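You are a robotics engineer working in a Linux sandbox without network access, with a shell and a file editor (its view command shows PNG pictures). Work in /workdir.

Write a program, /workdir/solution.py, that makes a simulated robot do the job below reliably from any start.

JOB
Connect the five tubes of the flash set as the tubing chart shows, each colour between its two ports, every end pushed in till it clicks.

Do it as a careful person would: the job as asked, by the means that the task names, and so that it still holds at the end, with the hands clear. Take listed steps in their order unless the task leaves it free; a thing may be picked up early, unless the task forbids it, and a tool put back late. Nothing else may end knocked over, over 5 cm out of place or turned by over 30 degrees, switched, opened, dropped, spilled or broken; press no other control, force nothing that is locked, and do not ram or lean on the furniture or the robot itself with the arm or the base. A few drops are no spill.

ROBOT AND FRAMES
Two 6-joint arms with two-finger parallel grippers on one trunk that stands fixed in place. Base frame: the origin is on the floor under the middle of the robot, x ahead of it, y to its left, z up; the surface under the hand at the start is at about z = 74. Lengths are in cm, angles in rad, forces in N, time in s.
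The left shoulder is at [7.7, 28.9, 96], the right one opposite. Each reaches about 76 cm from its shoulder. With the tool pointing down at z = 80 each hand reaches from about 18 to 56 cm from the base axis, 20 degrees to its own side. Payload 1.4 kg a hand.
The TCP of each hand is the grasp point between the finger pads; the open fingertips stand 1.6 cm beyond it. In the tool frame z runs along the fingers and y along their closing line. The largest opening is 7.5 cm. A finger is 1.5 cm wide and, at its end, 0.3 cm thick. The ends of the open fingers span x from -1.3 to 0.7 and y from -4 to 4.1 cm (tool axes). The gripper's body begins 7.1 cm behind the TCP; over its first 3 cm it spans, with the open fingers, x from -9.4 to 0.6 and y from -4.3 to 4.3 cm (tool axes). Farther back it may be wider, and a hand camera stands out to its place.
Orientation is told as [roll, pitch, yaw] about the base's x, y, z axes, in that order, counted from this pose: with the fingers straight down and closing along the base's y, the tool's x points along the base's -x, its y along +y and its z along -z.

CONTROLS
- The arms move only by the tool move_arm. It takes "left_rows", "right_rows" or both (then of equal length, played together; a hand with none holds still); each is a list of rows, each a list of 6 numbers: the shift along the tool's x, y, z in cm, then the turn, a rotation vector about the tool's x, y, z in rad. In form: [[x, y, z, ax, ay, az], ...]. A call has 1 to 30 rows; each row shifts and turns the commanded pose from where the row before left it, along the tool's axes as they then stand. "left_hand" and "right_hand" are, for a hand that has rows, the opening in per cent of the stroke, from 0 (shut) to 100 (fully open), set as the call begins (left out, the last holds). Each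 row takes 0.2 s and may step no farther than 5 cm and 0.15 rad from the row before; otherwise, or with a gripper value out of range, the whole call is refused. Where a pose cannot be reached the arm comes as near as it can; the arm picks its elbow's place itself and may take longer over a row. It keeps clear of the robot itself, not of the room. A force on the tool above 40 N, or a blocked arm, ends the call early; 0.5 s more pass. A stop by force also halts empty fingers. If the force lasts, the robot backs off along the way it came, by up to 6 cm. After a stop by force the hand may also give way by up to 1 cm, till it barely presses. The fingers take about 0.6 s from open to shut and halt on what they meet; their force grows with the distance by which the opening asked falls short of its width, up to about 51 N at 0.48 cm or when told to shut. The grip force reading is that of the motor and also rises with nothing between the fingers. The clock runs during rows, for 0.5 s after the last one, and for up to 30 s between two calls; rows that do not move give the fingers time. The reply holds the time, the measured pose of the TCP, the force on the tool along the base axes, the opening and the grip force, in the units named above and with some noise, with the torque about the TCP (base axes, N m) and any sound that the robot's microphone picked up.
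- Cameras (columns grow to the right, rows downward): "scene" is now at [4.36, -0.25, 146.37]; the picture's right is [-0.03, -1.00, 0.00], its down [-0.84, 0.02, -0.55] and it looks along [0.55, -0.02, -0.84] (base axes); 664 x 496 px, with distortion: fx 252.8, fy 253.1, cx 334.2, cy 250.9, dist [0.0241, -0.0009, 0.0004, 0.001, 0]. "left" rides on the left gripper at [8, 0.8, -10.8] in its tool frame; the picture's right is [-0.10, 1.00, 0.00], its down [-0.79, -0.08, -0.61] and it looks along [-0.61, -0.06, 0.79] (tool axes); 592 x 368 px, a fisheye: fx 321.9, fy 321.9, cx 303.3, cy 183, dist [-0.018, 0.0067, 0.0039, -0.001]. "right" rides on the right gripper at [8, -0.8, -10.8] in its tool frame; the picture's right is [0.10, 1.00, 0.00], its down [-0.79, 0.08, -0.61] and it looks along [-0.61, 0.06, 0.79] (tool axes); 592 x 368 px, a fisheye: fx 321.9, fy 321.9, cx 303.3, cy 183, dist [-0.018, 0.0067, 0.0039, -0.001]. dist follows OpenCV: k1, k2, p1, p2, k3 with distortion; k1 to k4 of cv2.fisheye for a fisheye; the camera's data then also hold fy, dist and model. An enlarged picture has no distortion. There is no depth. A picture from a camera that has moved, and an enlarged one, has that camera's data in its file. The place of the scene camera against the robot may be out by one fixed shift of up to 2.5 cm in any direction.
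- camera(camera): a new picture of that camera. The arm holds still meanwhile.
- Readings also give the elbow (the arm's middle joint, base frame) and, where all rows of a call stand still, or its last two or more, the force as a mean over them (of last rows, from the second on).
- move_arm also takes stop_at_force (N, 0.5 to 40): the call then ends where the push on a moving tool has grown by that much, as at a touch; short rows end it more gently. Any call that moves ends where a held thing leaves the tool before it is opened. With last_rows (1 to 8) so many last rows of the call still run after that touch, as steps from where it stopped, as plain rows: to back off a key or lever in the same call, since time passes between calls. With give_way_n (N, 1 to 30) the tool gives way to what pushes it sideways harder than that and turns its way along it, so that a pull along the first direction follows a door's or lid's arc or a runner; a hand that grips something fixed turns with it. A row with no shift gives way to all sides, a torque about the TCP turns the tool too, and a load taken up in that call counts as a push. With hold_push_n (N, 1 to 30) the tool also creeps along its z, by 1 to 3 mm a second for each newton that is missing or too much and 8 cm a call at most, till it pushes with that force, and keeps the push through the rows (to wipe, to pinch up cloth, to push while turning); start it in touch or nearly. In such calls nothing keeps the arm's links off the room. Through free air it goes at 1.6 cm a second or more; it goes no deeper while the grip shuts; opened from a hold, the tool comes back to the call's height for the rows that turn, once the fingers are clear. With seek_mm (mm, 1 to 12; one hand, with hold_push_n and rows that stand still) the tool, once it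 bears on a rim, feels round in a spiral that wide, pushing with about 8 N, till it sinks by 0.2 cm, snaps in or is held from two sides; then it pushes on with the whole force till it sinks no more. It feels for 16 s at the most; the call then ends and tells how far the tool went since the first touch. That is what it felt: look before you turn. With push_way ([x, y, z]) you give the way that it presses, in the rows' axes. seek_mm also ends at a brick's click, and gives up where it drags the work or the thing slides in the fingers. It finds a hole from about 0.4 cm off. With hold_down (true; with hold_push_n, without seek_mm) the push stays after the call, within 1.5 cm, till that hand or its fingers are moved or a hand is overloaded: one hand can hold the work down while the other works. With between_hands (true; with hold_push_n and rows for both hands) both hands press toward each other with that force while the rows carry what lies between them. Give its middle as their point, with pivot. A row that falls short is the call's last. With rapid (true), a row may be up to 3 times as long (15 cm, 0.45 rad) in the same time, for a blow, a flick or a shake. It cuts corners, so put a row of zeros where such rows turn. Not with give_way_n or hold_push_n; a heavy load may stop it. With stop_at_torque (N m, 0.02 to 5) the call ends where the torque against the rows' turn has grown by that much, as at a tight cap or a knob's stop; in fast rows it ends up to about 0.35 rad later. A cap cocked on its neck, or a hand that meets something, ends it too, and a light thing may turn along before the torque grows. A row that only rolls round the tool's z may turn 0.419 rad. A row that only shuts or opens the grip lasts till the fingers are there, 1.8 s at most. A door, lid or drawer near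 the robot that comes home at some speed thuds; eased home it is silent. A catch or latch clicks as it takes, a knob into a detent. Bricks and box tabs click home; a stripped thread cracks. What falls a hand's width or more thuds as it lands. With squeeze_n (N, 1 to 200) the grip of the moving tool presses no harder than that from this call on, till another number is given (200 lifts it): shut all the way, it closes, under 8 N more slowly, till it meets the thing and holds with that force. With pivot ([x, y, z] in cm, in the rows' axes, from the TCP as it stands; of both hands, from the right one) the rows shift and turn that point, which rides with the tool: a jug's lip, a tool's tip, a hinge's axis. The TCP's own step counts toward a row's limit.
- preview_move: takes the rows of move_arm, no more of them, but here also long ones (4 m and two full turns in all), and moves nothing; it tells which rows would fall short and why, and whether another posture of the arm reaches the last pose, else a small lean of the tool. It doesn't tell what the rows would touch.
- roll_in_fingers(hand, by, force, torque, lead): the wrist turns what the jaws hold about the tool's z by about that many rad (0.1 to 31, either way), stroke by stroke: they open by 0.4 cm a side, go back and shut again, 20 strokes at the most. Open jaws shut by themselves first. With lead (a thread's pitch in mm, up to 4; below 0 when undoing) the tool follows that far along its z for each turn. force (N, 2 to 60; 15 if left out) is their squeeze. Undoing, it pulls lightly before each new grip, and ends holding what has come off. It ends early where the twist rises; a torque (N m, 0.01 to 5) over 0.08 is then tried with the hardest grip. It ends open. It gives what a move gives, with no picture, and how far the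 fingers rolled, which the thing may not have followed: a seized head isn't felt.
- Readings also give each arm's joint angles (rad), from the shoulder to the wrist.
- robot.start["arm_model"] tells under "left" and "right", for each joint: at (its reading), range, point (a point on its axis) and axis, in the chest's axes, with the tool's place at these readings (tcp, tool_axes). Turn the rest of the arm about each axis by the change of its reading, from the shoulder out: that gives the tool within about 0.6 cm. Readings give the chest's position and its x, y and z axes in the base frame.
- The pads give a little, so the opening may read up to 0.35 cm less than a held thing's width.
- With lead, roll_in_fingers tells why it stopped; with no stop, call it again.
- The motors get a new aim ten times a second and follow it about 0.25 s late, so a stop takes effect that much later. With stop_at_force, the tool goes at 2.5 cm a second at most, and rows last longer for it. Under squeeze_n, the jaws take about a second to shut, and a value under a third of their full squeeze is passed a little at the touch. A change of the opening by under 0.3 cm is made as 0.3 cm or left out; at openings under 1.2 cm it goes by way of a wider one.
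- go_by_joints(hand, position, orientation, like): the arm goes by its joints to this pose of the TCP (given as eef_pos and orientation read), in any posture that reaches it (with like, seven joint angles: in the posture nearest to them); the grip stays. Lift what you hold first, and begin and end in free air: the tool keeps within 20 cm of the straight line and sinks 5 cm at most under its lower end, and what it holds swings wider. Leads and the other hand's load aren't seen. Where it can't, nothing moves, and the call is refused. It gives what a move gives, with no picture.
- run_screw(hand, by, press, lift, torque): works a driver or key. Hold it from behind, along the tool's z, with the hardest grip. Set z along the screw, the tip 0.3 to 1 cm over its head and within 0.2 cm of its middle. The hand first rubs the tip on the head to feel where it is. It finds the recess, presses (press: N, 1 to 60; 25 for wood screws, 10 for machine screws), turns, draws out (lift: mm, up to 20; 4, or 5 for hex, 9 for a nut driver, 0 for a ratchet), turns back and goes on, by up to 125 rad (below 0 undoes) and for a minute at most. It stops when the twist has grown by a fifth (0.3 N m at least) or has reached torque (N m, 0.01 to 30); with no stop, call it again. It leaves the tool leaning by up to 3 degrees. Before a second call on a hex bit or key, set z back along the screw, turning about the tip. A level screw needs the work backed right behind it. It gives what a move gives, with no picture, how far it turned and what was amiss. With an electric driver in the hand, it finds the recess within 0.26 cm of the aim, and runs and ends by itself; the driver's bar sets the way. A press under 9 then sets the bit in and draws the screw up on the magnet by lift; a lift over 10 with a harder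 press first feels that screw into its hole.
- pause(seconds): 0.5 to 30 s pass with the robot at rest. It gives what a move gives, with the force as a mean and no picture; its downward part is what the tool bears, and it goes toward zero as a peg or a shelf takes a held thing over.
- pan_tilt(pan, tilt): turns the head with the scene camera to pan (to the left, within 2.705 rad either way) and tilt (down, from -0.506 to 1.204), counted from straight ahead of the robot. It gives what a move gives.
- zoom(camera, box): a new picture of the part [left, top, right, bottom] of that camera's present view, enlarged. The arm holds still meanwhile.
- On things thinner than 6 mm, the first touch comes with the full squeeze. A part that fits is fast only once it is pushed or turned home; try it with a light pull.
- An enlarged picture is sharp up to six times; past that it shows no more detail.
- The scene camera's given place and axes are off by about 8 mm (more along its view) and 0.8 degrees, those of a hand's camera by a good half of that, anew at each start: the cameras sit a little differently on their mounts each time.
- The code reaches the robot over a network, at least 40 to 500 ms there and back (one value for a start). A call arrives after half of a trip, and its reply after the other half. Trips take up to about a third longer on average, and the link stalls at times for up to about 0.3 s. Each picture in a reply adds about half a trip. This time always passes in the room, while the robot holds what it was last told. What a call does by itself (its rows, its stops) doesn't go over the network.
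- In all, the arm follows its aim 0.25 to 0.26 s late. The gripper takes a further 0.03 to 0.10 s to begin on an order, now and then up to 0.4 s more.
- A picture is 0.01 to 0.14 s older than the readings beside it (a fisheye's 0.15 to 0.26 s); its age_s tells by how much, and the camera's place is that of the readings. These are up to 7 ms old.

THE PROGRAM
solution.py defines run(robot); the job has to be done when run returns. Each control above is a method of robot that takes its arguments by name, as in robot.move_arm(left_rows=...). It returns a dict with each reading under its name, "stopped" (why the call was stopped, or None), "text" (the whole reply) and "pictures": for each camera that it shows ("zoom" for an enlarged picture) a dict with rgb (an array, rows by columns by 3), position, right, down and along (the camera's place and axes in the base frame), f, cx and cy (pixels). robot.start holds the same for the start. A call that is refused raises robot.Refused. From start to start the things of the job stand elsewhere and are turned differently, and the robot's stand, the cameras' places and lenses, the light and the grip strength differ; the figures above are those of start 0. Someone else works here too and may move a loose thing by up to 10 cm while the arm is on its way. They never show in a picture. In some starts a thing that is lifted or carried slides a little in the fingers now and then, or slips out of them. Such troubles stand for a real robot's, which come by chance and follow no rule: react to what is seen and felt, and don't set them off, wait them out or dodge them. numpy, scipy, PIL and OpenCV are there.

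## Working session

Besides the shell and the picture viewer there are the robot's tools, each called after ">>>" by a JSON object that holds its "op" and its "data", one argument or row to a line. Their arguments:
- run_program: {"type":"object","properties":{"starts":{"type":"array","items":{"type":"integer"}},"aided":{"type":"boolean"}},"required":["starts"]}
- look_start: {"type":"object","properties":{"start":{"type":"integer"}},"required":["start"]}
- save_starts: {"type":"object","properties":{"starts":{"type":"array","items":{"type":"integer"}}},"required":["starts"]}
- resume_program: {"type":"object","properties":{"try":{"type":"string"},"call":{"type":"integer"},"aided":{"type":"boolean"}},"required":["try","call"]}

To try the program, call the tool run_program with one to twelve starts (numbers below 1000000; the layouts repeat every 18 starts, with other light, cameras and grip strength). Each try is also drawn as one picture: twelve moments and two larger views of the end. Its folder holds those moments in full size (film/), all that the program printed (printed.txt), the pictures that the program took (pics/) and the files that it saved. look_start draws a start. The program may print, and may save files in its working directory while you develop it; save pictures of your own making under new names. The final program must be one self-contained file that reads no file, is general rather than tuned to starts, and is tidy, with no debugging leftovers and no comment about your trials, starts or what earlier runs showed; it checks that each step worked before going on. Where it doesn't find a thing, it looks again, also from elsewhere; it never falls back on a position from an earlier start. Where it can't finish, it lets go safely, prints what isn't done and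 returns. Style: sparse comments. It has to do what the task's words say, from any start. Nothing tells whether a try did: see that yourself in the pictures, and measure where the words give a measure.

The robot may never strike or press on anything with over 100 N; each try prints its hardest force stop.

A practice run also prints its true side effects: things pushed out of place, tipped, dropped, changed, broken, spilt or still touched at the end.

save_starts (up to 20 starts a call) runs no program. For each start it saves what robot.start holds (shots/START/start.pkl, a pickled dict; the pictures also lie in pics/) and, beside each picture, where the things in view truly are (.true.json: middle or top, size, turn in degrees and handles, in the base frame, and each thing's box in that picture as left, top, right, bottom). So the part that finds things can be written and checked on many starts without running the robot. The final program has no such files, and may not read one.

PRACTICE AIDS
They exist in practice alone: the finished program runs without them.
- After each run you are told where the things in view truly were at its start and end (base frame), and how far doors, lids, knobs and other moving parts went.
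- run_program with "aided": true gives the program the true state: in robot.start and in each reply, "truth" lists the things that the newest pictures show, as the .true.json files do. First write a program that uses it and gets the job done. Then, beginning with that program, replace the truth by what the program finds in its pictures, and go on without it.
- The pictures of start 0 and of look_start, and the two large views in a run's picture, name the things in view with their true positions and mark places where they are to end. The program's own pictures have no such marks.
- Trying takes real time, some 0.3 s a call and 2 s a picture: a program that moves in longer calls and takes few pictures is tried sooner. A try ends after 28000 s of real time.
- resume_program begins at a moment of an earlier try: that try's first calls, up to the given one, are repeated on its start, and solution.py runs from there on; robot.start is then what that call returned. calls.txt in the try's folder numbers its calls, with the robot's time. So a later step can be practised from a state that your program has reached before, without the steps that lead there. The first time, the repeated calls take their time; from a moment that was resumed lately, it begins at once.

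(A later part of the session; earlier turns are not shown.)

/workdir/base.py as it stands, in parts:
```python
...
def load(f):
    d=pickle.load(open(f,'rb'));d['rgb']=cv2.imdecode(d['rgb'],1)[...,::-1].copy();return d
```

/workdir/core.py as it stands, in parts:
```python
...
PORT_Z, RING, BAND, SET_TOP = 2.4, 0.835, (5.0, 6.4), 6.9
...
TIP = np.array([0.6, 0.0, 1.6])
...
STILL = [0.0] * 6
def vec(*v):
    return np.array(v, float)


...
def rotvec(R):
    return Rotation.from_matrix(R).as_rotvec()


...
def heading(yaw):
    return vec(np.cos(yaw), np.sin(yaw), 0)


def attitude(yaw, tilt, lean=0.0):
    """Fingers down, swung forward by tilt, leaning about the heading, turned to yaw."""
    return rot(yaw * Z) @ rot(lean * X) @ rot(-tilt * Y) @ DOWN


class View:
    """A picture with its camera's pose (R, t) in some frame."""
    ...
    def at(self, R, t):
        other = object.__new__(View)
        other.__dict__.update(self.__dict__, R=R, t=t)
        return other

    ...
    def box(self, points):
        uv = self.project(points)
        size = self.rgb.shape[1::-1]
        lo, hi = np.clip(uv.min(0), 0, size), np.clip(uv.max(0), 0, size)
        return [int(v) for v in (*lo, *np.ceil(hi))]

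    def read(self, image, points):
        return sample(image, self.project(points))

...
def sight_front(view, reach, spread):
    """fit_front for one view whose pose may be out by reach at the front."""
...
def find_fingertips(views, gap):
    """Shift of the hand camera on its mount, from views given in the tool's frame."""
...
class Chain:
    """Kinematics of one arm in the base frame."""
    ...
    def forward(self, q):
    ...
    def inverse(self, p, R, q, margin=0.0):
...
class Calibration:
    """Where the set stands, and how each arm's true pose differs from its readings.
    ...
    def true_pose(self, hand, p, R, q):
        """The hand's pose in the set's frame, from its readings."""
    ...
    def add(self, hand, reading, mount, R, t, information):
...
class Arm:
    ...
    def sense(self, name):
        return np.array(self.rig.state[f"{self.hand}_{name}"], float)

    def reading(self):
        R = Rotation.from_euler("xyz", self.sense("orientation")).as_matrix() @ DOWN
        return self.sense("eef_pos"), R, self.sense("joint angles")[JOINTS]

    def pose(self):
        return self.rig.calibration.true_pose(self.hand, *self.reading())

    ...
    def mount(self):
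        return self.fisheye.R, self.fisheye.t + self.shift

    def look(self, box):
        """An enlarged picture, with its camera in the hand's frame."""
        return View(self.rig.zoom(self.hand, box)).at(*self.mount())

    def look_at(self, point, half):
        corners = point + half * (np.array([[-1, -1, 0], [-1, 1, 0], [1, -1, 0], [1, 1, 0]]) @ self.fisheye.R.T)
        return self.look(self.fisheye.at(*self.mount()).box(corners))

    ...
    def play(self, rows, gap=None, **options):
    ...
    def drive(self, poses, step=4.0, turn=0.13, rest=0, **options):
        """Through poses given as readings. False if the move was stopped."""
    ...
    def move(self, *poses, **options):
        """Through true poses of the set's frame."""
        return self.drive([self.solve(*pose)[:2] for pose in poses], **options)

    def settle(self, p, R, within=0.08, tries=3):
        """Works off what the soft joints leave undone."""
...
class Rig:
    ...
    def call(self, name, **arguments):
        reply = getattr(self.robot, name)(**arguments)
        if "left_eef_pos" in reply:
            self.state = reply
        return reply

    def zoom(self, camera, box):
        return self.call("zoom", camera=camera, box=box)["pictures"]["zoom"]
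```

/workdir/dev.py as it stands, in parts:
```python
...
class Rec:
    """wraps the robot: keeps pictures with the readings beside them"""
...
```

```bash
cd /workdir; cat solution.py; cat dev.py; cat show.py; cat base.py | head -80; cat runs/007_start4/printed.txt | head -150
```

```text
import sys; sys.path.insert(0,'/workdir')
from dev import *
np.set_printoptions(precision=2,suppress=True,linewidth=200)
def run(robot):
    robot=Rec(robot);rig=Rig(robot);L,Rr=rig.arms['left'],rig.arms['right']
    O=vec(48.45,21.75,74)
    rig.calibration=cal=Calibration({h:a.chain for h,a in rig.arms.items()},O,0)
    for a in (L,Rr): a.drive([(vec(20,a.side*50,101),attitude(a.side*.5,0))])
    sc=View(rig.call('camera',camera='scene')['pictures']['scene'])
    def scene(c,hw,tag):
        robot.tag=tag;rig.zoom('scene',sc.box([O+c+vec(dx*hw*.6,dy*hw,0) for dx in(-1,1) for dy in(-1,1)]))
    a=L;views=[];reads=[]
    a.move((vec(-12,2,18),attitude(0,.4)))
    for y,x,z,yaw,tilt in [(-3,-6,6,0,.7),(-16,-5,6,0,.7),(-28,-7,7,-.5,.5),(-22,-8,7,.6,.5),(-10,-9,10,0,.2),(-4,-7,7,-.8,.6)]:
        a.move((vec(x,y,z),attitude(yaw,tilt)),rest=2);robot.tag='cal'
        views.append(a.look([100,30,510,300]));reads.append(a.reading())
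    a.shift=find_fingertips(views,a.sense('finger_gap'));print('shift',a.shift)
    for v,r in zip(views,reads):
        p,R=cal.true_pose(a.hand,*r);m=a.mount();v=v.at(R@m[0],p+R@m[1])
        R1,t1,info,n=sight_front(v,3.0,(1.0,0.05));print(n,t1-v.t,np.degrees(rotvec(R1@v.R.T)))
        if n>40: cal.add(a.hand,r,m,R1,t1,info)
    print(cal.x[:4],np.degrees(cal.x[4:16]),cal.x[16:22])
    T=0.7;G=TIP+attitude(0,T).T@vec(0,0,0.55);print('G',G)
    def say(t): print(t,'pose',a.pose()[0]+a.pose()[1]@G,np.degrees(rotvec(a.pose()[1]@attitude(0,T).T)),'F',a.sense('contact_force'),a.sense('torque'),'gap',a.sense('finger_gap'),a.sense('grip_force'),'q',a.reading()[2].round(3).tolist(),rig.state['stopped'],[(k,v) for k,v in rig.state.items() if k not in KN])
    KN=set(rig.state)|{'left_mean force','right_mean force'}
    for c,yaw,port in ((vec(42.3,34.9,74.65),np.radians(86),0.0),):
        c=c-O;R=attitude(yaw,T);p=c-0.1*heading(yaw)-R@G
        a.move((vec(-8,5,10),attitude(0,T)),(p+5*Z,R),(p+2*Z,R),gap=2.6,rest=2);a.settle(p+2*Z,R);say('hover')
        a.move((p,R),step=0.5,rest=1);say('down');a.settle(p,R);say('down');robot.tag='down';a.look_at(G,2.5)
        a.play([STILL]*5,gap=0);say('shut')
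        a.move((p+5*Z,R),step=1);say('lift')
        R=attitude(0,T);p=vec(-1.5-0.9-1.0,port,PORT_Z)-R@G
        a.move((p+vec(-3,0,3),R),(p,R),step=1.5,turn=0.1,rest=2);say('front');a.settle(p,R);say('front');robot.tag='front';a.look_at(G,2.5)
        base=a.aim
        def off(d): a.drive([(base[0]+d,base[1])],step=0.5,rest=2)
        for i in range(14):
            off(vec(0.75+0.25*i,0,0));say(f'push {0.75+0.25*i}')
            if abs(a.sense('contact_force')[0])>25: break
        robot.tag='in';a.look_at(G,2.5)
        for d in np.arange(2.5,-1.6,-0.4): off(vec(d,0,0));say(f'pull {d:.1f}')
        robot.tag='out';a.look_at(G,2.5)
        for dy,dz in((0,0),(0.3,0),(0,0.35),(0,-0.35)):
            a.move((p+vec(0.4,dy,dz),R),step=0.5,rest=1);a.settle(p+vec(0.4,dy,dz),R);say(f'pre {dy} {dz}')
            r=a.play([STILL]*3,hold_push_n=20,seek_mm=5,push_way=(a.pose()[1].T@X).tolist());say('seek');print([l for l in r['text'].split('\n') if not l.startswith(('left_','right_','chest','head'))])
            a.aim=a.reading()[:2];a.play([STILL]*3);say('rest');robot.tag='seek';a.look_at(G,2.5)
            if dz>=0:
                a.drive([(a.aim[0]-3.5*X,a.aim[1])],step=0.3,rest=2);say('back');a.aim=a.reading()[:2]
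        a.play([STILL]*4,gap=2.6);say('open');a.move((p+vec(0,0,8),R),step=1.5);say('up');robot.tag='up';a.look_at(G+R.T@(-4*Z),7)
        a.drive([(vec(20,a.side*50,101),attitude(a.side*.5,0))]);scene(vec(-2,0,0),8,'end')
import os,pickle,time
from core import *
import core
class Rec:
    """wraps the robot: keeps pictures with the readings beside them"""
    def __init__(s,robot):
        s.r=robot;s.start=robot.start;s.Refused=robot.Refused;s.n=0;s.tag='';s.last=robot.start;s.extra=None
        os.makedirs('k',exist_ok=True)
        pickle.dump(robot.start,open('start.pkl','wb'))
    def __getattr__(s,name):
        def f(**k):
            r=getattr(s.r,name)(**k);s.n+=1
            if 'left_eef_pos' in r: s.last=r
            for key,p in r.get('pictures',{}).items():
                d=dict(p);d['read']={a:b for a,b in s.last.items() if a not in('pictures','text','truth')};d['truth']=r.get('truth')
                d['rgb']=cv2.imencode('.jpg',p['rgb'][...,::-1],[1,97,cv2.IMWRITE_JPEG_SAMPLING_FACTOR,cv2.IMWRITE_JPEG_SAMPLING_FACTOR_444])[1]
                d['extra']=s.extra() if s.extra else None
                pickle.dump(d,open(f"k/{s.n:04d}_{k.get('camera')}_{s.tag}.pkl",'wb'))
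            return r
        return f
import sys,glob
from base import *
def mont(ims,out='/workdir/tmp/m.png',cols=3,scale=1.0,names=None):
    ims=[cv2.resize(i,None,fx=scale,fy=scale,interpolation=cv2.INTER_AREA if scale<1 else cv2.INTER_CUBIC) for i in ims]
    w=max(i.shape[1] for i in ims);h=max(i.shape[0] for i in ims)
    W=np.zeros((h*((len(ims)+cols-1)//cols),w*min(cols,len(ims)),3),np.uint8)
    for k,i in enumerate(ims):
        i=np.ascontiguousarray(i if i.ndim==3 else np.dstack([i]*3))
        if names: cv2.putText(i,names[k],(3,12),0,0.45,(255,0,255),1)
        W[(k//cols)*h:(k//cols)*h+i.shape[0],(k%cols)*w:(k%cols)*w+i.shape[1]]=i
    cv2.imwrite(out,W[...,::-1])
if __name__=='__main__':
    a=sys.argv;fs=a[3:]
    ims=[]
    for f in fs:
        i=load(f)['rgb'] if f.endswith('pkl') else cv2.imread(f)[...,::-1]
        if 'left' in f or 'right' in f: i=i[::-1,::-1]
        ims.append(i)
    mont(ims,cols=int(a[1]),scale=float(a[2]),names=[f.split('start')[-1][:-4] for f in fs])
import numpy as np, cv2, pickle, time, os, sys, json
from scipy.spatial.transform import Rotation as Rot
R0=np.diag([-1.,1.,-1.])
def ori(rpy): return Rot.from_euler('xyz',rpy).as_matrix()@R0
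def rpy_of(R): return Rot.from_matrix(R@R0.T).as_euler('xyz')
def rot(v): return cv2.Rodrigues(np.asarray(v,float))[0]
def rvec(R): return Rot.from_matrix(R).as_rotvec()
def unit(v): v=np.asarray(v,float); return v/np.linalg.norm(v)
def yt(yaw,tilt): return rot([0,0,yaw])@rot([0,-tilt,0])@R0
def rows_to(p,R,p1,R1,step=4.0,turn=0.13):
    rv=rvec(R.T@R1)
    n=int(max(1,np.ceil(np.linalg.norm(p1-p)/step),np.ceil(np.linalg.norm(rv)/turn)))
    out=[];Rc=R
    for i in range(n):
        out.append(list(Rc.T@(p1-p)/n)+list(rv/n)); Rc=Rc@rot(rv/n)
    return [[float(v) for v in r] for r in out]
J=[0,1,3,4,5,6]
class Kin:
    def __init__(s,st,h):
        m=st['arm_model'][h]
        s.at=np.array(m['at'])[J];s.rng=np.array(m['range'])[J]
        s.pt=np.array(m['point'])[J]+np.array(st['chest position']);s.ax=np.array([unit(a) for a in np.array(m['axis'])[J]])
        s.tcp=np.array(m['tcp'])+np.array(st['chest position']);s.R=Rot.from_matrix(np.array(m['tool_axes']).T).as_matrix()
    def fk(s,q,full=False):
        R=np.eye(3);t=np.zeros(3);P=[];A=[]
        for i in range(6):
            P.append(R@s.pt[i]+t);A.append(R@s.ax[i])
            Ri=rot(s.ax[i]*(q[i]-s.at[i]))
            t=R@(s.pt[i]-Ri@s.pt[i])+t;R=R@Ri
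        p=R@s.tcp+t
        if full: return p,R@s.R,np.array(P),np.array(A)
        return p,R@s.R
    def ik(s,p,R,q=None,it=60):
        q=s.at.copy() if q is None else np.array(q,float)
        for k in range(it):
            p0,Rc,P,A=s.fk(q,True)
            e=np.r_[p-p0,20*cv2.Rodrigues(R@Rc.T)[0].ravel()]
            if np.linalg.norm(e)<0.01:break
            Jm=np.vstack([np.cross(A,p0-P).T,20*A.T])
            dq=np.linalg.solve(Jm.T@Jm+0.5*np.eye(6),Jm.T@e)
            dq*=min(1,0.4/np.abs(dq).max())
            q=np.clip(q+dq,s.rng[:,0],s.rng[:,1])
        return q,np.linalg.norm(e)
def cam_R(pic): return np.array([pic['right'],pic['down'],pic['along']],float).T
def proj_cam(pic,X):
    X=np.asarray(X,float);x=X[...,0]/X[...,2];y=X[...,1]/X[...,2]
    m=pic.get('model');d=pic.get('dist')
    if m=='fisheye':
        r=np.hypot(X[...,0],X[...,1])+1e-12;th=np.arctan2(r,X[...,2]);t2=th*th
        k=th*(1+t2*(d[0]+t2*(d[1]+t2*(d[2]+t2*d[3]))))/r
        x=X[...,0]*k;y=X[...,1]*k
    elif m=='radial':
        r2=x*x+y*y;k=1+r2*(d[0]+r2*(d[1]+r2*d[4]))
        x,y=x*k+2*d[2]*x*y+d[3]*(r2+2*x*x),y*k+d[2]*(r2+2*y*y)+2*d[3]*x*y
    return np.stack([pic['f']*x+pic['cx'],pic.get('fy',pic['f'])*y+pic['cy']],-1)
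def proj(pic,X): return proj_cam(pic,(np.asarray(X,float)-pic['position'])@cam_R(pic))
def rays_cam(pic,uv):
    uv=np.asarray(uv,float);sh=uv.shape[:-1]
    K=np.array([[pic['f'],0,pic['cx']],[0,pic.get('fy',pic['f']),pic['cy']],[0,0,1]])
    u=uv.reshape(-1,1,2);m=pic.get('model')
    if m=='fisheye': n=cv2.fisheye.undistortPoints(u,K,np.array(pic['dist'],float))
    else: n=cv2.undistortPoints(u,K,np.array(pic['dist'],float) if m else None)
    d=np.c_[n.reshape(-1,2),np.ones(len(n))]
    return (d/np.linalg.norm(d,axis=1,keepdims=True)).reshape(*sh,3)
def rays(pic,uv): return rays_cam(pic,uv)@cam_R(pic).T
def on_z(pic,uv,z):
    d=rays(pic,uv);p=np.asarray(pic['position'])
    return p+d*((z-p[2])/d[...,2])[...,None]
def box_for(pic,X):
    u=proj(pic,X);h,w=pic['rgb'].shape[:2]
    return [int(max(0,u[:,0].min())),int(max(0,u[:,1].min())),int(min(w,u[:,0].max()+1)),int(min(h,u[:,1].max()+1))]
class Bot:
    def __init__(s,robot):
        s.r=robot;st=robot.start;s.last=st;s.log=[];s.n=0
        s.P={h:(np.array(st[h+'_eef_pos']),ori(st[h+'_orientation'])) for h in('left','right')}
    def pose(s,h): return np.array(s.last[h+'_eef_pos']),ori(s.last[h+'_orientation'])
    def q(s,h): return np.array(s.last[h+'_joint angles'])[J]
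    def note(s,r):
        if 'left_eef_pos' in r: s.last=r
        return r
shift [ 0.78  0.48 -0.28]
136 [-0.09 -0.01  0.1 ] [-0.44  1.89  1.34]
185 [-0.24 -0.01 -0.17] [ 0.1  -0.32 -0.24]
185 [0.1  0.12 0.07] [-0.   -0.07  0.08]
139 [-0.05 -0.22 -0.06] [ 0.06 -0.25 -0.02]
153 [ 0.05  0.   -0.04] [ 0.13 -0.2   0.21]
152 [0.16 0.06 0.13] [-0.05  0.67 -0.06]
[47.95 21.58 73.81  0.  ] [ 0.09  0.56 -0.42  1.35  0.13  1.68  0.    0.03 -0.02  0.43  0.34  0.  ] [ 0.11  0.09 -0.1   0.   -0.   -0.  ]
G [0.25 0.   1.18]
hover pose [-6.12 13.01  2.65] [ 0.12  0.03 86.02] F [-1.1  0.5  0.5] [ 0.01 -0.02  0.01] gap 2.59 0.1 q [0.087, 0.599, 1.951, 0.581, 2.267, 1.567] None []
down pose [-6.32 13.17  0.67] [ 0.2   0.02 86.28] F [-0.9  0.1  0.7] [-0.02  0.01  0.01] gap 2.59 0.1 q [0.082, 0.648, 1.97, 0.513, 2.267, 1.566] None []
down pose [-6.22 13.09  0.66] [ 0.05 -0.03 85.95] F [ 1.  -0.2 -0.7] [ 0.01 -0.02 -0.02] gap 2.59 0.0 q [0.086, 0.648, 1.97, 0.51, 2.267, 1.564] None []
shut pose [-6.25 13.06  0.68] [-0.2   0.17 86.03] F [ 1.6 -0.3  0.3] [0.03 0.   0.02] gap 1.34 50.4 q [0.084, 0.646, 1.97, 0.511, 2.262, 1.564] None []
lift pose [-6.16 13.03  5.43] [-0.14  0.23 86.11] F [-0.3  0.  -2.1] [-0.01 -0.03  0.02] gap 1.34 50.3 q [0.084, 0.527, 1.93, 0.67, 2.262, 1.564] None []
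front pose [-3.64  0.12  2.39] [-0.01  0.37  0.1 ] F [ 0.1 -0.5  0. ] [0.02 0.02 0.02] gap 1.34 50.4 q [0.267, 0.435, 2.363, -0.363, 1.742, 0.18] None []
front pose [-3.44  0.05  2.38] [-0.02 -0.03  0.16] F [ 1.4 -0.3 -0.8] [ 0.02  0.04 -0.03] gap 1.34 50.3 q [0.269, 0.44, 2.36, -0.37, 1.745, 0.182] None []
push 0.75 pose [-2.65  0.02  2.4 ] [-0.12 -0.25  0.31] F [-0.9  0.1  0.2] [ 0.   -0.08  0.02] gap 1.34 50.0 q [0.264, 0.457, 2.33, -0.365, 1.742, 0.178] None []
push 1.0 pose [-2.41  0.02  2.4 ] [-0.12 -0.3   0.25] F [-1.4  1.3  0.7] [0.   0.   0.04] gap 1.34 50.1 q [0.262, 0.463, 2.32, -0.36, 1.742, 0.178] None []
push 1.25 pose [-2.26  0.07  2.35] [ 0.04 -0.02  0.12] F [-2.2  0.2  0.9] [0.   0.   0.01] gap 1.34 50.1 q [0.258, 0.468, 2.309, -0.351, 1.738, 0.173] None []
push 1.5 pose [-2.23  0.11  2.34] [0.05 0.33 0.06] F [-5.5 -0.1  3.3] [ 0.   -0.09  0.04] gap 1.34 50.3 q [0.255, 0.469, 2.302, -0.339, 1.735, 0.169] None []
push 1.75 pose [-2.23  0.14  2.32] [ 0.11  0.89 -0.01] F [-7.3  0.7  7.4] [-0.02 -0.16  0.01] gap 1.34 50.0 q [0.255, 0.471, 2.293, -0.323, 1.733, 0.169] None []
push 2.0 pose [-2.22  0.18  2.25] [ 0.21  1.52 -0.05] F [-9.   1.   8.6] [ 0.01 -0.17  0.04] gap 1.34 49.8 q [0.253, 0.476, 2.279, -0.302, 1.73, 0.168] None []
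push 2.25 pose [-2.18  0.22  2.07] [ 0.23  2.03 -0.1 ] F [-10.4  -0.3   9.1] [ 0.05 -0.19  0.05] gap 1.34 49.8 q [0.251, 0.483, 2.271, -0.291, 1.728, 0.166] None []
push 2.5 pose [-2.16  0.2   1.94] [ 0.43  2.77 -0.18] F [-11.3  -0.1  11.5] [-0.01 -0.13  0.05] gap 1.34 49.7 q [0.25, 0.49, 2.257, -0.272, 1.726, 0.164] None []
push 2.75 pose [-2.14  0.22  1.92] [ 0.49  3.22 -0.26] F [-13.5   0.4  12.6] [ 0.03 -0.07  0.01] gap 1.34 49.8 q [0.248, 0.492, 2.246, -0.257, 1.723, 0.164] None []
push 3.0 pose [-2.14  0.23  1.86] [ 0.6   3.73 -0.19] F [-15.8   0.7  17.1] [ 0.   -0.09  0.08] gap 1.34 50.3 q [0.248, 0.496, 2.238, -0.243, 1.723, 0.162] None []
push 3.25 pose [-2.12  0.26  1.81] [ 0.52  4.25 -0.49] F [-17.2   0.8  21.6] [ 0.01 -0.06  0.03] gap 1.34 50.4 q [0.244, 0.499, 2.229, -0.229, 1.716, 0.159] None []
push 3.5 pose [-2.11  0.26  1.82] [ 0.64  4.76 -0.47] F [-19.2   1.3  23.1] [ 0.01 -0.08  0.07] gap 1.34 49.6 q [0.244, 0.503, 2.218, -0.213, 1.716, 0.159] None []
push 3.75 pose [-2.05  0.24  1.72] [ 0.66  5.33 -0.58] F [-20.1   0.7  24.8] [0.03 0.01 0.03] gap 1.34 49.6 q [0.243, 0.51, 2.204, -0.195, 1.712, 0.157] None []
push 4.0 pose [-2.02  0.27  1.64] [ 0.45  5.8  -0.64] F [-18.8   0.5  23.8] [-0.04  0.02  0.04] gap 1.31 50.5 q [0.239, 0.515, 2.194, -0.183, 1.703, 0.157] None []
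pull 2.5 pose [-1.95  0.22  1.86] [-0.18  2.4  -0.59] F [-3.4 -0.3  4.2] [ 0.    0.14 -0.01] gap 1.31 50.4 q [0.243, 0.496, 2.257, -0.29, 1.712, 0.161] None []
pull 2.1 pose [-2.04  0.09  1.92] [-0.15  1.77 -0.51] F [ 1.1 -1.2 -2.4] [-0.03  0.1  -0.04] gap 1.31 50.5 q [0.248, 0.49, 2.271, -0.307, 1.716, 0.161] None []
pull 1.7 pose [-2.17  0.1   2.13] [-0.12  1.08 -0.42] F [ 1.2  0.  -1.8] [ 0.03 -0.08 -0.03] gap 1.18 49.7 q [0.251, 0.478, 2.29, -0.326, 1.721, 0.162] None []
pull 1.3 pose [-2.25  0.14  2.34] [-0.06  0.28 -0.35] F [ 1.5 -0.4 -0.7] [-0.03  0.05  0.  ] gap 1.18 50.5 q [0.253, 0.468, 2.306, -0.344, 1.728, 0.164] None []
pull 0.9 pose [-2.57  0.17  2.35] [-0.06  0.16 -0.41] F [ 1.3 -0.2 -0.3] [ 0.   -0.01  0.  ] gap 1.18 49.9 q [0.255, 0.461, 2.321, -0.353, 1.73, 0.164] None []
pull 0.5 pose [-3.07  0.24  2.33] [ 0.03  0.27 -0.34] F [ 1.4  0.  -1.4] [-0.01  0.04  0.  ] gap 1.18 50.3 q [0.257, 0.449, 2.342, -0.361, 1.73, 0.164] None []
pull 0.1 pose [-3.37  0.16  2.37] [ 0.04  0.15 -0.4 ] F [ 1.3  0.  -0.9] [ 0.    0.06 -0.03] gap 1.18 49.8 q [0.262, 0.442, 2.356, -0.37, 1.735, 0.169] None []
pull -0.3 pose [-3.81  0.13  2.4 ] [ 0.05  0.14 -0.4 ] F [ 1.   0.6 -1.3] [ 0.03  0.04 -0.02] gap 1.18 49.6 q [0.267, 0.429, 2.375, -0.375, 1.738, 0.173] None []
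pull -0.7 pose [-4.26  0.15  2.28] [ 0.06  0.14 -0.4 ] F [ 2.3 -0.3  0.3] [-0.01  0.   -0.01] gap 1.18 49.9 q [0.271, 0.424, 2.393, -0.386, 1.738, 0.175] None []
pull -1.1 pose [-4.67  0.16  2.36] [ 0.06  0.14 -0.4 ] F [ 2.   0.1 -1.4] [ 0.01  0.04 -0.03] gap 1.18 49.7 q [0.274, 0.412, 2.41, -0.391, 1.74, 0.176] None []
pull -1.5 pose [-5.05  0.19  2.38] [ 0.06  0.13 -0.4 ] F [ 1.   0.7 -0.4] [-0.01  0.02 -0.03] gap 1.18 50.4 q [0.276, 0.401, 2.426, -0.396, 1.742, 0.18] None []
pre 0 0 pose [-3.02 -0.02  2.36] [-0.04  0.04 -0.13] F [ 0.3 -0.3 -0.9] [ 0.03 -0.01 -0.03] gap 1.18 50.4 q [0.265, 0.45, 2.34, -0.363, 1.738, 0.176] None []
seek pose [-1.36  0.3   2.65] [-2.53  6.1  -0.1 ] F [ -4.5  -1.8 -15.4] [ 0.02  0.27 -0.01] gap 1.18 49.8 q [0.211, 0.497, 2.166, -0.143, 1.651, 0.171] None [('the left tool went since the first touch', [0.38, 0.06, 0.27])]
['time_s: 116.3', "left joints allow a turn about the tool's z of: [2.269, -1.92]", 'the left tool went since the first touch: [0.38, 0.06, 0.27]']
rest pose [-1.35  0.29  2.65] [-2.63  6.1  -0.17] F [ -4.3  -2.4 -14.3] [-0.02  0.23 -0.05] gap 1.18 50.2 q [0.211, 0.497, 2.166, -0.143, 1.651, 0.171] None []
back pose [-1.98  0.34  3.62] [-2.6  -0.49  0.5 ] F [-2.4  0.6 -1.9] [ 0.    0.15 -0.01] gap 1.18 50.3 q [0.229, 0.424, 2.314, -0.33, 1.691, 0.182] None []
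pre 0.3 0 pose [-2.96  0.28  2.31] [-0.18 -0.01  0.05] F [ 0.7 -1.2  2. ] [0.01 0.05 0.02] gap 1.18 50.5 q [0.257, 0.45, 2.344, -0.37, 1.733, 0.171] None []
seek pose [-1.32  0.23  2.67] [-0.53  7.65  0.5 ] F [-11.7   1.1  -4.9] [-0.03  0.1   0.03] gap 1.18 49.9 q [0.227, 0.51, 2.122, -0.077, 1.688, 0.176] None [('the left tool went since the first touch', [0.49, 0.0, 0.35])]
['time_s: 149.1', "left joints allow a turn about the tool's z of: [2.269, -1.92]", 'the left tool went since the first touch: [0.49, 0.0, 0.35]']
rest pose [-1.32  0.23  2.67] [-0.53  7.65  0.5 ] F [-11.4   0.2  -4.2] [-0.04  0.08  0.01] gap 1.18 49.6 q [0.227, 0.51, 2.122, -0.077, 1.688, 0.176] None []
back pose [-1.9   0.17  3.09] [-0.54  0.97  0.53] F [-5.3 -0.5 -2.2] [ 0.01  0.13 -0.04] gap 1.18 50.1 q [0.248, 0.452, 2.274, -0.284, 1.724, 0.178] None []
pre 0 0.35 pose [-2.2  -0.23  3.17] [-0.47 -1.72 -0.2 ] F [0.6 0.1 1.1] [ 0.02  0.02 -0.01] gap 1.18 49.8 q [0.265, 0.438, 2.33, -0.374, 1.74, 0.175] None []
seek pose [-1.85  0.24  2.39] [ 0.78  8.51 -0.17] F [-1.3 -1.6  4.3] [ 0.04 -0.07  0.01] gap 1.18 49.5 q [0.239, 0.511, 2.128, -0.065, 1.705, 0.166] stopped in row 3 (left hand): it sank and bears again, or is held from two sides; the commanded pose is now the measured one [('the left tool went since the first touch', [0.44, 0.33, 0.06]), ('stopped in row 3 (left hand)', 'it sank and bears again, or is held from two sides; the commanded pose is now the measured one')]
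['time_s: 164.9', "left joints allow a turn about the tool's z of: [2.269, -1.92]", 'the left tool went since the first touch: [0.44, 0.33, 0.06]', 'stopped in row 3 (left hand): it sank and bears again, or is held from two sides; the commanded pose is now the measured one']
rest pose [-1.85  0.25  2.38] [ 0.78  8.4  -0.17] F [-1.3 -1.2  3.9] [ 0.03 -0.03  0.  ] gap 1.18 50.0 q [0.239, 0.511, 2.128, -0.068, 1.705, 0.164] None []
back pose [-5.04  0.34  2.33] [ 1.04  8.07 -0.29] F [ 1.8  0.7 -0.6] [ 0.02  0.04 -0.01] gap 1.18 49.5 q [0.26, 0.429, 2.279, -0.14, 1.719, 0.18] None []
pre 0 -0.35 pose [-2.97  0.    1.99] [-0.03 -0.02  0.04] F [-0.5 -0.8 -0.4] [0.01 0.02 0.07] gap 1.18 49.3 q [0.265, 0.466, 2.342, -0.38, 1.742, 0.178] None []
seek pose [-2.18  0.3   2.5 ] [ 2.21 11.4  -0.18] F [-3.2 -1.3  3.4] [-0.1   0.09 -0.07] gap 1.18 50.6 q [0.244, 0.524, 2.075, 0.031, 1.716, 0.162] stopped in row 3 (left hand): it sank and bears again, or is held from two sides; the commanded pose is now the measured one [('the left tool went since the first touch', [0.13, 0.01, 0.53]), ('stopped in row 3 (left hand)', 'it sank and bears again, or is held from two sides; the commanded pose is now the measured one')]
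['time_s: 186.6', "left joints allow a turn about the tool's z of: [2.269, -1.92]", 'the left tool went since the first touch: [0.13, 0.01, 0.53]', 'stopped in row 3 (left hand): it sank and bears again, or is held from two sides; the commanded pose is now the measured one']
rest pose [-2.1   0.24  2.53] [ 2.15 11.23 -0.27] F [-0.9 -0.1  2.5] [0.01 0.01 0.02] gap 1.18 50.6 q [0.244, 0.524, 2.075, 0.026, 1.716, 0.162] None []
open pose [-1.91  0.29  2.54] [ 2.38 10.71 -0.39] F [-3.3 -0.5  3.3] [ 0.   -0.13  0.02] gap 2.59 0.1 q [0.244, 0.524, 2.077, 0.016, 1.719, 0.157] None []
up pose [-2.88  0.04 10.45] [ 0.21 -1.67  0.  ] F [2.  0.  0.3] [ 0.05  0.03 -0.02] gap 2.59 0.0 q [0.271, 0.192, 2.278, -0.07, 1.752, 0.171] None []
```

```bash
cd /workdir; cat > t7.py <<'E'
from core import *
import pickle,re
np.set_printoptions(precision=3,suppress=True,linewidth=200)
st=pickle.load(open('runs/007_start4/start.pkl','rb'))
ch=Chain(st,'left')
L=open('runs/007_start4/printed.txt').read().split('\n')
def num(s): return np.array([float(x) for x in re.findall(r'-?\d+\.?\d*',s)])
rows=[]
for l in L:
    m=re.match(r'(front|push|pull) ?(\S*) ?pose \[(.*?)\] \[(.*?)\] F \[(.*?)\] \[(.*?)\].*q \[(.*?)\]',l)
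    if m: rows.append((m[1],float(m[2] or 0),num(m[5]),num(m[6]),num(m[7])))
q0=rows[2][4];p0,R0=ch.forward(q0)[:2];p0=p0-0.75*X
A=[];B=[]
for n,d,F,T,q in rows[2:]:
    qc,e=ch.inverse(p0+d*X,R0,q0)
    p,R,P,ax=ch.forward(q)
    J=np.vstack([np.cross(ax,p-P).T/100,ax.T])
    tau=-J.T@np.r_[F,T]
    print(n,d,(qc-q),tau)
    A.append(qc-q);B.append(tau)
A=np.array(A);B=np.array(B)
for j in range(6): print(j,np.polyfit(A[:,j],B[:,j],1),np.corrcoef(A[:,j],B[:,j])[0,1])
print(ch.points,ch.tcp,ch.axes)
print(P,p)
E
python3 t7.py
```

```text
push 0.75 [0. 0. 0. 0. 0. 0.] [-0.017 -0.008 -0.243 -0.084 -0.021 -0.011]
push 1.0 [ 0.    -0.    -0.001 -0.001 -0.001 -0.002] [ 0.437 -0.036 -0.517 -0.265 -0.208  0.027]
push 1.25 [ 0.002  0.001 -0.    -0.005  0.001  0.002] [-0.096 -0.046 -0.666 -0.343  0.012  0.   ]
push 1.5 [ 0.003  0.006 -0.004 -0.013  0.003  0.004] [-0.459  0.406 -1.236 -0.618  0.084 -0.037]
push 1.75 [ 0.001  0.01  -0.006 -0.024  0.004  0.003] [-0.322  1.712 -0.879 -0.471 -0.032  0.008]
push 2.0 [ 0.001  0.01  -0.002 -0.041  0.005  0.002] [-0.312  1.864 -1.281 -0.722 -0.089  0.017]
push 2.25 [ 0.002  0.01  -0.006 -0.046  0.006  0.003] [-0.932  1.857 -1.598 -0.904  0.118 -0.023]
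push 2.5 [ 0.001  0.009 -0.003 -0.06   0.007  0.004] [-0.926  2.565 -1.409 -0.91   0.136 -0.052]
push 2.75 [ 0.001  0.013 -0.003 -0.071  0.009  0.003] [-0.947  2.523 -2.117 -1.365  0.115  0.024]
push 3.0 [-0.001  0.015 -0.006 -0.08   0.008  0.003] [-0.945  3.851 -1.895 -1.382  0.045 -0.035]
push 3.25 [ 0.001  0.018 -0.008 -0.089  0.014  0.005] [-1.06   5.305 -1.34  -1.272  0.052  0.014]
push 3.5 [-0.     0.02  -0.008 -0.1    0.013  0.004] [-0.985  5.524 -1.8   -1.603 -0.018  0.004]
push 3.75 [-0.001  0.019 -0.005 -0.113  0.015  0.004] [-1.346  5.952 -1.781 -1.757  0.125  0.019]
push 4.0 [ 0.001  0.02  -0.007 -0.12   0.023  0.003] [-1.309  5.815 -1.506 -1.62   0.216 -0.046]
pull 2.5 [ 0.008  0.003 -0.003 -0.042  0.021  0.007] [-0.412  0.906 -0.372 -0.336  0.129 -0.01 ]
pull 2.1 [ 0.006 -0.001  0.001 -0.033  0.019  0.009] [-0.429 -0.773 -0.157 -0.084  0.261 -0.042]
pull 1.7 [ 0.005  0.001 -0.    -0.022  0.016  0.01 ] [ 0.071 -0.415  0.076  0.098 -0.029  0.044]
pull 1.3 [ 0.007  0.002  0.001 -0.011  0.011  0.011] [-0.034 -0.03   0.419  0.198  0.063 -0.037]
pull 0.9 [ 0.008 -0.     0.003 -0.009  0.011  0.013] [ 0.029  0.132  0.476  0.247 -0.003 -0.007]
pull 0.5 [ 0.009  0.002 -0.001 -0.008  0.013  0.016] [ 0.116 -0.321  0.162  0.075 -0.006 -0.006]
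pull 0.1 [ 0.007 -0.     0.002 -0.007  0.01   0.013] [ 0.078 -0.169  0.233  0.093  0.006  0.023]
pull -0.3 [ 0.005  0.003 -0.    -0.009  0.01   0.011] [ 0.293 -0.384 -0.047 -0.038 -0.11   0.061]
pull -0.7 [ 0.005 -0.001 -0.002 -0.005  0.012  0.012] [ 0.07   0.531  1.051  0.521 -0.015 -0.009]
pull -1.1 [ 0.006  0.001 -0.002 -0.006  0.012  0.014] [ 0.175 -0.205  0.402  0.184 -0.038  0.035]
pull -1.5 [ 0.007  0.003 -0.001 -0.008  0.013  0.013] [ 0.313 -0.021  0.208  0.096 -0.109  0.047]
0 [105.426  -0.71 ] 0.6142068837807602
1 [295.091  -0.43 ] 0.9608028771393623
2 [227.969  -0.055] 0.7535254838830537
3 [16.615  0.122] 0.9221326148813045
4 [ 8.91  -0.064] 0.5265948618288466
5 [ 1.506 -0.01 ] 0.23928490700277455
[[  6.01  30.    91.9 ]
 [  7.47  28.64  95.99]
 [ 12.43  24.02 121.51]
 [ 30.84   6.87 123.26]
 [ 33.75   4.17 115.87]
 [ 30.88   6.86 112.33]] [26.53  6.85 99.21] [[ 0.     0.    -1.   ]
 [ 0.681  0.732  0.   ]
 [ 0.681  0.732  0.   ]
 [ 0.681  0.732  0.   ]
 [ 0.732 -0.681  0.003]
 [-0.004  0.001  1.   ]]
[[  6.01   30.     91.9  ]
 [  7.93   29.456  95.99 ]
 [ 17.852  26.645 120.298]
 [ 30.632  23.02   98.858]
 [ 38.157  20.896  95.819]
 [ 37.625  21.678  90.612]] [43.052 21.647 77.9  ]
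```

```bash
cd /workdir; cat shots/4/pics/000_scene.true.json | head -60; ls runs/007_start4; cat runs/007_start4/calls.txt | tail -40 | cut -c1-200
```

```text
{"time_s": 0.0, "things": [{"name": "red tube", "centre": [41.5, 18.9, 74.3], "corners": [[42.2, 32.8, 74.6], [42.2, 32.8, 74.6], [40.8, 5.0, 74.6], [40.8, 5.0, 74.6]], "top_z": 74.6, "box": [198, 278, 302, 286]}, {"name": "red tube end", "centre": [42.3, 34.9, 74.6], "size": [1.3, 1.5, 4.5], "yaw": 176.0, "tilt": 90, "foot_top_z": [74.0, 75.3], "box": [181, 282, 199, 288]}, {"name": "red tube end", "centre": [40.7, 2.9, 74.6], "size": [1.3, 1.5, 4.5], "yaw": 177.0, "tilt": 90, "foot_top_z": [74.0, 75.3], "box": [308, 275, 318, 281]}, {"name": "blue tube", "centre": [35.6, -31.5, 74.3], "corners": [[36.6, -17.7, 74.6], [36.6, -17.7, 74.6], [34.6, -45.3, 74.6], [34.6, -45.3, 74.6]], "top_z": 74.6, "box": [387, 279, 489, 285]}, {"name": "blue tube end", "centre": [36.8, -15.6, 74.6], "size": [1.3, 1.5, 4.5], "yaw": 176.0, "tilt": 90, "foot_top_z": [74.0, 75.3], "box": [371, 281, 387, 287]}, {"name": "blue tube end", "centre": [34.5, -47.5, 74.6], "size": [1.3, 1.5, 4.5], "yaw": 176.0, "tilt": 90, "foot_top_z": [74.0, 75.3], "box": [488, 277, 505, 283]}, {"name": "yellow tube", "centre": [39.7, -25.7, 74.3], "corners": [[40.4, -8.1, 74.6], [40.4, -8.1, 74.6], [39.1, -43.3, 74.6], [39.1, -43.3, 74.6]], "top_z": 74.6, "box": [350, 266, 475, 276]}, {"name": "yellow tube end", "centre": [40.5, -6.0, 74.6], "size": [1.3, 1.5, 4.5], "yaw": 178.0, "tilt": 90, "foot_top_z": [74.0, 75.3], "box": [334, 272, 350, 279]}, {"name": "yellow tube end", "centre": [39.0, -45.4, 74.6], "size": [1.3, 1.5, 4.5], "yaw": 178.0, "tilt": 90, "foot_top_z": [74.0, 75.3], "box": [474, 263, 491, 269]}, {"name": "green tube", "centre": [36.6,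 22.3, 74.3], "corners": [[38.1, 39.0, 74.6], [38.1, 39.0, 74.6], [35.2, 5.5, 74.6], [35.2, 5.5, 74.6]], "top_z": 74.6, "box": [171, 297, 300, 303]}, {"name": "green tube end", "centre": [38.3, 41.1, 74.6], "size": [1.3, 1.5, 4.5], "yaw": 175.0, "tilt": 90, "foot_top_z": [74.0, 75.3], "box": [154, 299, 172, 305]}, {"name": "green tube end", "centre": [35.0, 3.4, 74.6], "size": [1.3, 1.5, 4.5], "yaw": 174.0, "tilt": 90, "foot_top_z": [74.0, 75.3], "box": [300, 295, 318, 301]}, {"name": "black tube", "centre": [44.1, 2.7, 74.3], "corners": [[45.4, 20.8, 74.6], [45.4, 20.8, 74.6], [42.8, -15.3, 74.6], [42.8, -15.3, 74.6]], "top_z": 74.6, "box": [273, 264, 373, 270]}, {"name": "black tube end", "centre": [45.6, 22.9, 74.6], "size": [1.3, 1.5, 4.5], "yaw": 176.0, "tilt": 90, "foot_top_z": [74.0, 75.3]}, {"name": "black tube end", "centre": [42.6, -17.4, 74.6], "size": [1.3, 1.5, 4.5], "yaw": 175.0, "tilt": 90, "foot_top_z": [74.0, 75.3], "box": [373, 262, 389, 268]}]}calls.txt
film
film.png
k
pics
printed.txt
solution.py
start.pkl
52 85.6 s move_arm
53 87.0 s move_arm
54 88.5 s move_arm
55 89.9 s move_arm
56 91.4 s move_arm
57 92.9 s move_arm
58 93.3 s zoom
59 95.3 s move_arm
60 96.6 s move_arm
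61 97.8 s move_arm
62 116.3 s move_arm
63 117.7 s move_arm
64 118.1 s zoom
65 121.9 s move_arm
66 123.8 s move_arm
67 125.1 s move_arm
68 126.3 s move_arm
69 127.6 s move_arm
70 149.1 s move_arm
71 150.5 s move_arm
72 150.9 s zoom
73 154.7 s move_arm
74 156.4 s move_arm
75 157.7 s move_arm
76 158.9 s move_arm
77 160.2 s move_arm
78 164.9 s move_arm
79 166.5 s move_arm
80 166.8 s zoom
81 170.7 s move_arm
82 172.5 s move_arm
83 173.8 s move_arm
84 186.6 s move_arm
85 188.1 s move_arm
86 188.4 s zoom
87 190.4 s move_arm
88 192.5 s move_arm
89 192.8 s zoom
90 196.1 s move_arm
91 196.4 s zoom
```

```bash
cd /workdir; cat > solution.py <<'E'
import sys; sys.path.insert(0,'/workdir')
from dev import *
np.set_printoptions(precision=2,suppress=True,linewidth=200)
K=vec(200,250,250,15,12,12)
def run(robot):
    robot=Rec(robot);rig=Rig(robot);L,Rr=rig.arms['left'],rig.arms['right']
    O=vec(48.45,21.75,74)
    rig.calibration=cal=Calibration({h:a.chain for h,a in rig.arms.items()},O,0)
    for a in (L,Rr): a.drive([(vec(20,a.side*50,101),attitude(a.side*.5,0))])
    sc=View(rig.call('camera',camera='scene')['pictures']['scene'])
    def scene(c,hw,tag):
        robot.tag=tag;rig.zoom('scene',sc.box([O+c+vec(dx*hw*.6,dy*hw,0) for dx in(-1,1) for dy in(-1,1)]))
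    a=L;views=[];reads=[]
    a.move((vec(-12,2,18),attitude(0,.4)))
    for y,x,z,yaw,tilt in [(-3,-6,6,0,.7),(-16,-5,6,0,.7),(-28,-7,7,-.5,.5),(-22,-8,7,.6,.5),(-10,-9,10,0,.2),(-4,-7,7,-.8,.6)]:
        a.move((vec(x,y,z),attitude(yaw,tilt)),rest=2);robot.tag='cal'
        views.append(a.look([100,30,510,300]));reads.append(a.reading())
    a.shift=find_fingertips(views,a.sense('finger_gap'));print('shift',a.shift)
    for v,r in zip(views,reads):
        p,R=cal.true_pose(a.hand,*r);m=a.mount();v=v.at(R@m[0],p+R@m[1])
        R1,t1,info,n=sight_front(v,3.0,(1.0,0.05))
        if n>40: cal.add(a.hand,r,m,R1,t1,info)
    T=0.7;G=TIP+attitude(0,T).T@vec(0,0,0.55)
    log=[]
    def force(): return np.array(rig.state.get('left_mean force',rig.state['left_contact_force']))
    def say(t):
        log.append((t,a.aim,a.reading(),force(),a.sense('torque')));pickle.dump(log,open('log.pkl','wb'))
        print(t,'G',a.pose()[0]+a.pose()[1]@G,np.degrees(rotvec(a.pose()[1]@attitude(0,T).T)),'F',force(),a.sense('torque'),'gap',a.sense('finger_gap'),rig.state['stopped'] or '',[(k,v) for k,v in rig.state.items() if k not in KN] or '')
    KN=set(rig.state)|{'left_mean force','right_mean force'}
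    def loaded(aim,F):
        q=a.reading()[2];p,R,P,ax=a.chain.forward(q)
        J=np.cross(ax,p+R@G+2*X-P)/100
        p1,R1=a.chain.forward(q+J@F/K)[:2]
        return aim[0]+p1-p,R1@R.T@aim[1]
    c,yaw,port=vec(42.3,34.9,74.65),np.radians(86),0.0
    c=c-O;R=attitude(yaw,T);p=c-0.1*heading(yaw)-R@G
    a.move((vec(-8,5,10),attitude(0,T)),(p+5*Z,R),(p+2*Z,R),gap=2.6,rest=2);a.settle(p+2*Z,R)
    a.move((p,R),step=0.5,rest=1);a.settle(p,R);say('down');robot.tag='down';a.look_at(G,2.5)
    a.play([STILL]*5,gap=0);say('shut')
    a.move((p+5*Z,R),step=1);say('lift')
    R=attitude(0,T);p=vec(-2.7,port,PORT_Z)-R@G
    a.move((p+vec(-3,0,3),R),(p,R),step=1.5,turn=0.1,rest=2);a.settle(p,R);say('front');robot.tag='front';a.look_at(G,2.5)
    for dy,dz in [(0,0),(0,.15),(0,.3),(0,.45),(0,-.15),(0,-.3),(.15,.15),(.3,.15),(-.15,.15),(-.3,.15)]:
        d=vec(0,dy,dz);a.move((p+d-0.3*X,R),step=.3,rest=1);a.settle(p+d,R,within=0.05);base=a.aim;say(f'at {dy} {dz}')
        a.drive([(base[0]+0.5*X,base[1])],step=.25,rest=2);say('  touch')
        a.drive([loaded((base[0]+0.8*X,base[1]),3*X)],step=.25,rest=2);say('  3N')
        a.drive([base],step=.3,rest=1)
    d=vec(0,0,.15);a.move((p+d-0.3*X,R),step=.3,rest=1);a.settle(p+d,R,within=0.05);base=a.aim
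    x0=a.pose()[0][0]
    a.drive([(base[0]+0.5*X,base[1])],step=.25,rest=2);say('  touch')
    for F in np.arange(2,30,2):
        a.drive([loaded((base[0]+(a.pose()[0][0]-x0)*X,base[1]),F*X)],step=.25,rest=2);say(f'F {F}')
        if abs(force()[2])>12: break
    print(rig.state['text'])
    robot.tag='in';a.look_at(G,2.5)
    for F in (10,5,0,-3,-6):
        a.drive([loaded((base[0]+(a.pose()[0][0]-x0)*X,base[1]),F*X)],step=.25,rest=2);say(f'F {F}')
    a.drive([(base[0]+(a.pose()[0][0]-x0)*X,base[1])],step=.25,rest=2)
    a.play([STILL]*4,gap=2.6);say('open');a.move((p+vec(0,0,8),R),step=1.5);say('up');robot.tag='up';a.look_at(G+R.T@(-4*Z),7)
    a.drive([(vec(20,a.side*50,101),attitude(a.side*.5,0))]);scene(vec(-2,0,0),8,'end')
E
```

```text
(no output)
```

>>> {"op": "run_program", "data": {
  "starts": [4],
  "aided": true
}}

```text
start 4: the program ran to its end; ended at 258 s after 132 calls; force stops 0; side effects: none; picture: runs/008_start4/film.png
truly, at the start (base frame, cm): red tube middle [41.5, 18.9, 74.3]; red tube end middle [42.3, 34.9, 74.6], turned 176.0 degrees; red tube end middle [40.7, 2.9, 74.6], turned 177.0 degrees; blue tube middle [35.6, -31.5, 74.3]; blue tube end middle [36.8, -15.6, 74.6], turned 176.0 degrees; blue tube end middle [34.5, -47.5, 74.6], turned 176.0 degrees; yellow tube middle [39.7, -25.7, 74.3]; yellow tube end middle [40.5, -6.0, 74.6], turned 178.0 degrees; yellow tube end middle [39.0, -45.4, 74.6], turned 178.0 degrees; green tube middle [36.6, 22.3, 74.3]; green tube end middle [38.3, 41.1, 74.6], turned 175.0 degrees; green tube end middle [35.0, 3.4, 74.6], turned 174.0 degrees; black tube middle [44.1, 2.7, 74.3]; black tube end middle [45.6, 22.9, 74.6], turned 176.0 degrees; black tube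 end middle [42.6, -17.4, 74.6], turned 175.0 degrees
truly, at the end (base frame, cm): red tube middle [38.1, 13.0, 75.1]; red tube end middle [47.2, 21.8, 76.6], turned 86.0 degrees; red tube end middle [41.4, -0.6, 74.6], turned -77.0 degrees; blue tube middle [35.6, -31.5, 74.3]; blue tube end middle [36.8, -15.6, 74.6], turned 176.0 degrees; blue tube end middle [34.5, -47.5, 74.6], turned 176.0 degrees; yellow tube middle [39.7, -25.7, 74.3]; yellow tube end middle [40.5, -6.0, 74.6], turned 178.0 degrees; yellow tube end middle [39.0, -45.4, 74.6], turned 178.0 degrees; green tube middle [36.6, 22.3, 74.3]; green tube end middle [38.3, 41.1, 74.6], turned 170.0 degrees; green tube end middle [35.0, 3.4, 74.6], turned 128.0 degrees; black tube middle [44.1, 2.7, 74.3]; black tube end middle [45.6, 22.9, 74.6], turned 175.0 degrees; black tube end middle [42.6, -17.4, 74.6], turned 175.0 degrees; mug middle [49.0, -70.0, 77.7], turned -50.0 degrees
cked (hand on something outside); the commanded pose is now the measured one')]
F 26 G [-1.26  0.29  2.6 ] [1.42 2.4  0.13] F [-0.3 -1.2 -0.9] [ 0.04  0.06 -0.01] gap 1.34 stopped in row 18 (left hand): the arm was blocked (hand on something outside); the commanded pose is now the measured one [('stops so far', 2), ('stopped in row 18 (left hand)', 'the arm was blocked (hand on something outside); the commanded pose is now the measured one')]
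F 28 G [-1.27  0.26  2.82] [1.39 1.71 0.25] F [ 1.6 -0.4 -2.5] [0.03 0.09 0.  ] gap 1.34 stopped in row 18 (left hand): the arm was blocked; the commanded pose is now the measured one [('stops so far', 3), ('stopped in row 18 (left hand)', 'the arm was blocked; the commanded pose is now the measured one')]
time_s: 229.7
left_eef_pos: [46.84, 21.71, 78.35]
left_orientation: [0.046, -0.7, -0.047]
left_contact_force: [1.6, -0.4, -2.5]
left_torque: [0.03, 0.09, 0.0]
left_finger_gap: 1.34
left_grip_force: 49.6
left_joint angles: [0.255, 0.482, 0.0, 2.229, -0.25, 1.749, 0.161]
left_elbow: [19.79, 26.39, 119.39]
right_eef_pos: [20.08, -50.03, 100.89]
right_orientation: [-0.004, 0.0, -0.499]
right_contact_force: [-0.3, 1.3, -0.3]
right_torque: [-0.04, 0.01, -0.02]
right_finger_gap: 7.49
right_grip_force: 0.0
right_joint angles: [-0.887, 0.051, 0.0, 1.658, 1.429, 1.574, -0.387]
right_elbow: [8.1, -32.6, 122.4]
left joints allow a turn about the tool's z of: [2.269, -1.92]
chest position: [0.03, 0.02, 96.0]
chest axes: [[1.0, -0.0001, -0.0001], [0.0001, 1.0, 0.0], [0.0001, 0.0, 1.0]]
head pan, tilt: [-0.119, 0.993]
stops so far: 3
stopped in row 18 (left hand): the arm was blocked; the commanded pose is now the measured one
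F 10 G [-0.91  0.26  2.92] [1.45 0.18 0.53] F [-16.44   1.51   4.61] [ 0.   -0.04  0.02] gap 1.34  [('stops so far', 3)]
F 5 G [-1.01  0.28  2.71] [1.07 0.53 0.32] F [-10.43   0.31   5.12] [ 0.    0.02 -0.04] gap 1.34  [('stops so far', 3)]
F 0 G [-1.14  0.15  2.57] [1.09 0.76 0.43] F [-6.61  1.48  7.32] [-0.02  0.03  0.  ] gap 1.31  [('stops so far', 3)]
F -3 G [-1.22  0.14  2.56] [1.   0.65 0.36] F [-0.6  -0.14  2.77] [ 0.07 -0.03 -0.01] gap 1.31  [('stops so far', 3)]
F -6 G [-1.34 -0.03  2.51] [0.87 0.37 0.25] F [3.18 0.32 0.85] [0. 0. 0.] gap 1.31  [('stops so far', 3)]
open G [-1.09  0.2   2.67] [ 0.93 -0.09  0.61] F [-2.52  0.25 -0.42] [-0.01 -0.05  0.  ] gap 2.62  [('stops so far', 3)]
up G [-2.35  0.11 10.85] [ 0.18 -1.95  0.41] F [ 1.6  0.5 -1.7] [ 0.01 -0.03 -0.01] gap 2.62  [('stops so far', 3)]
```

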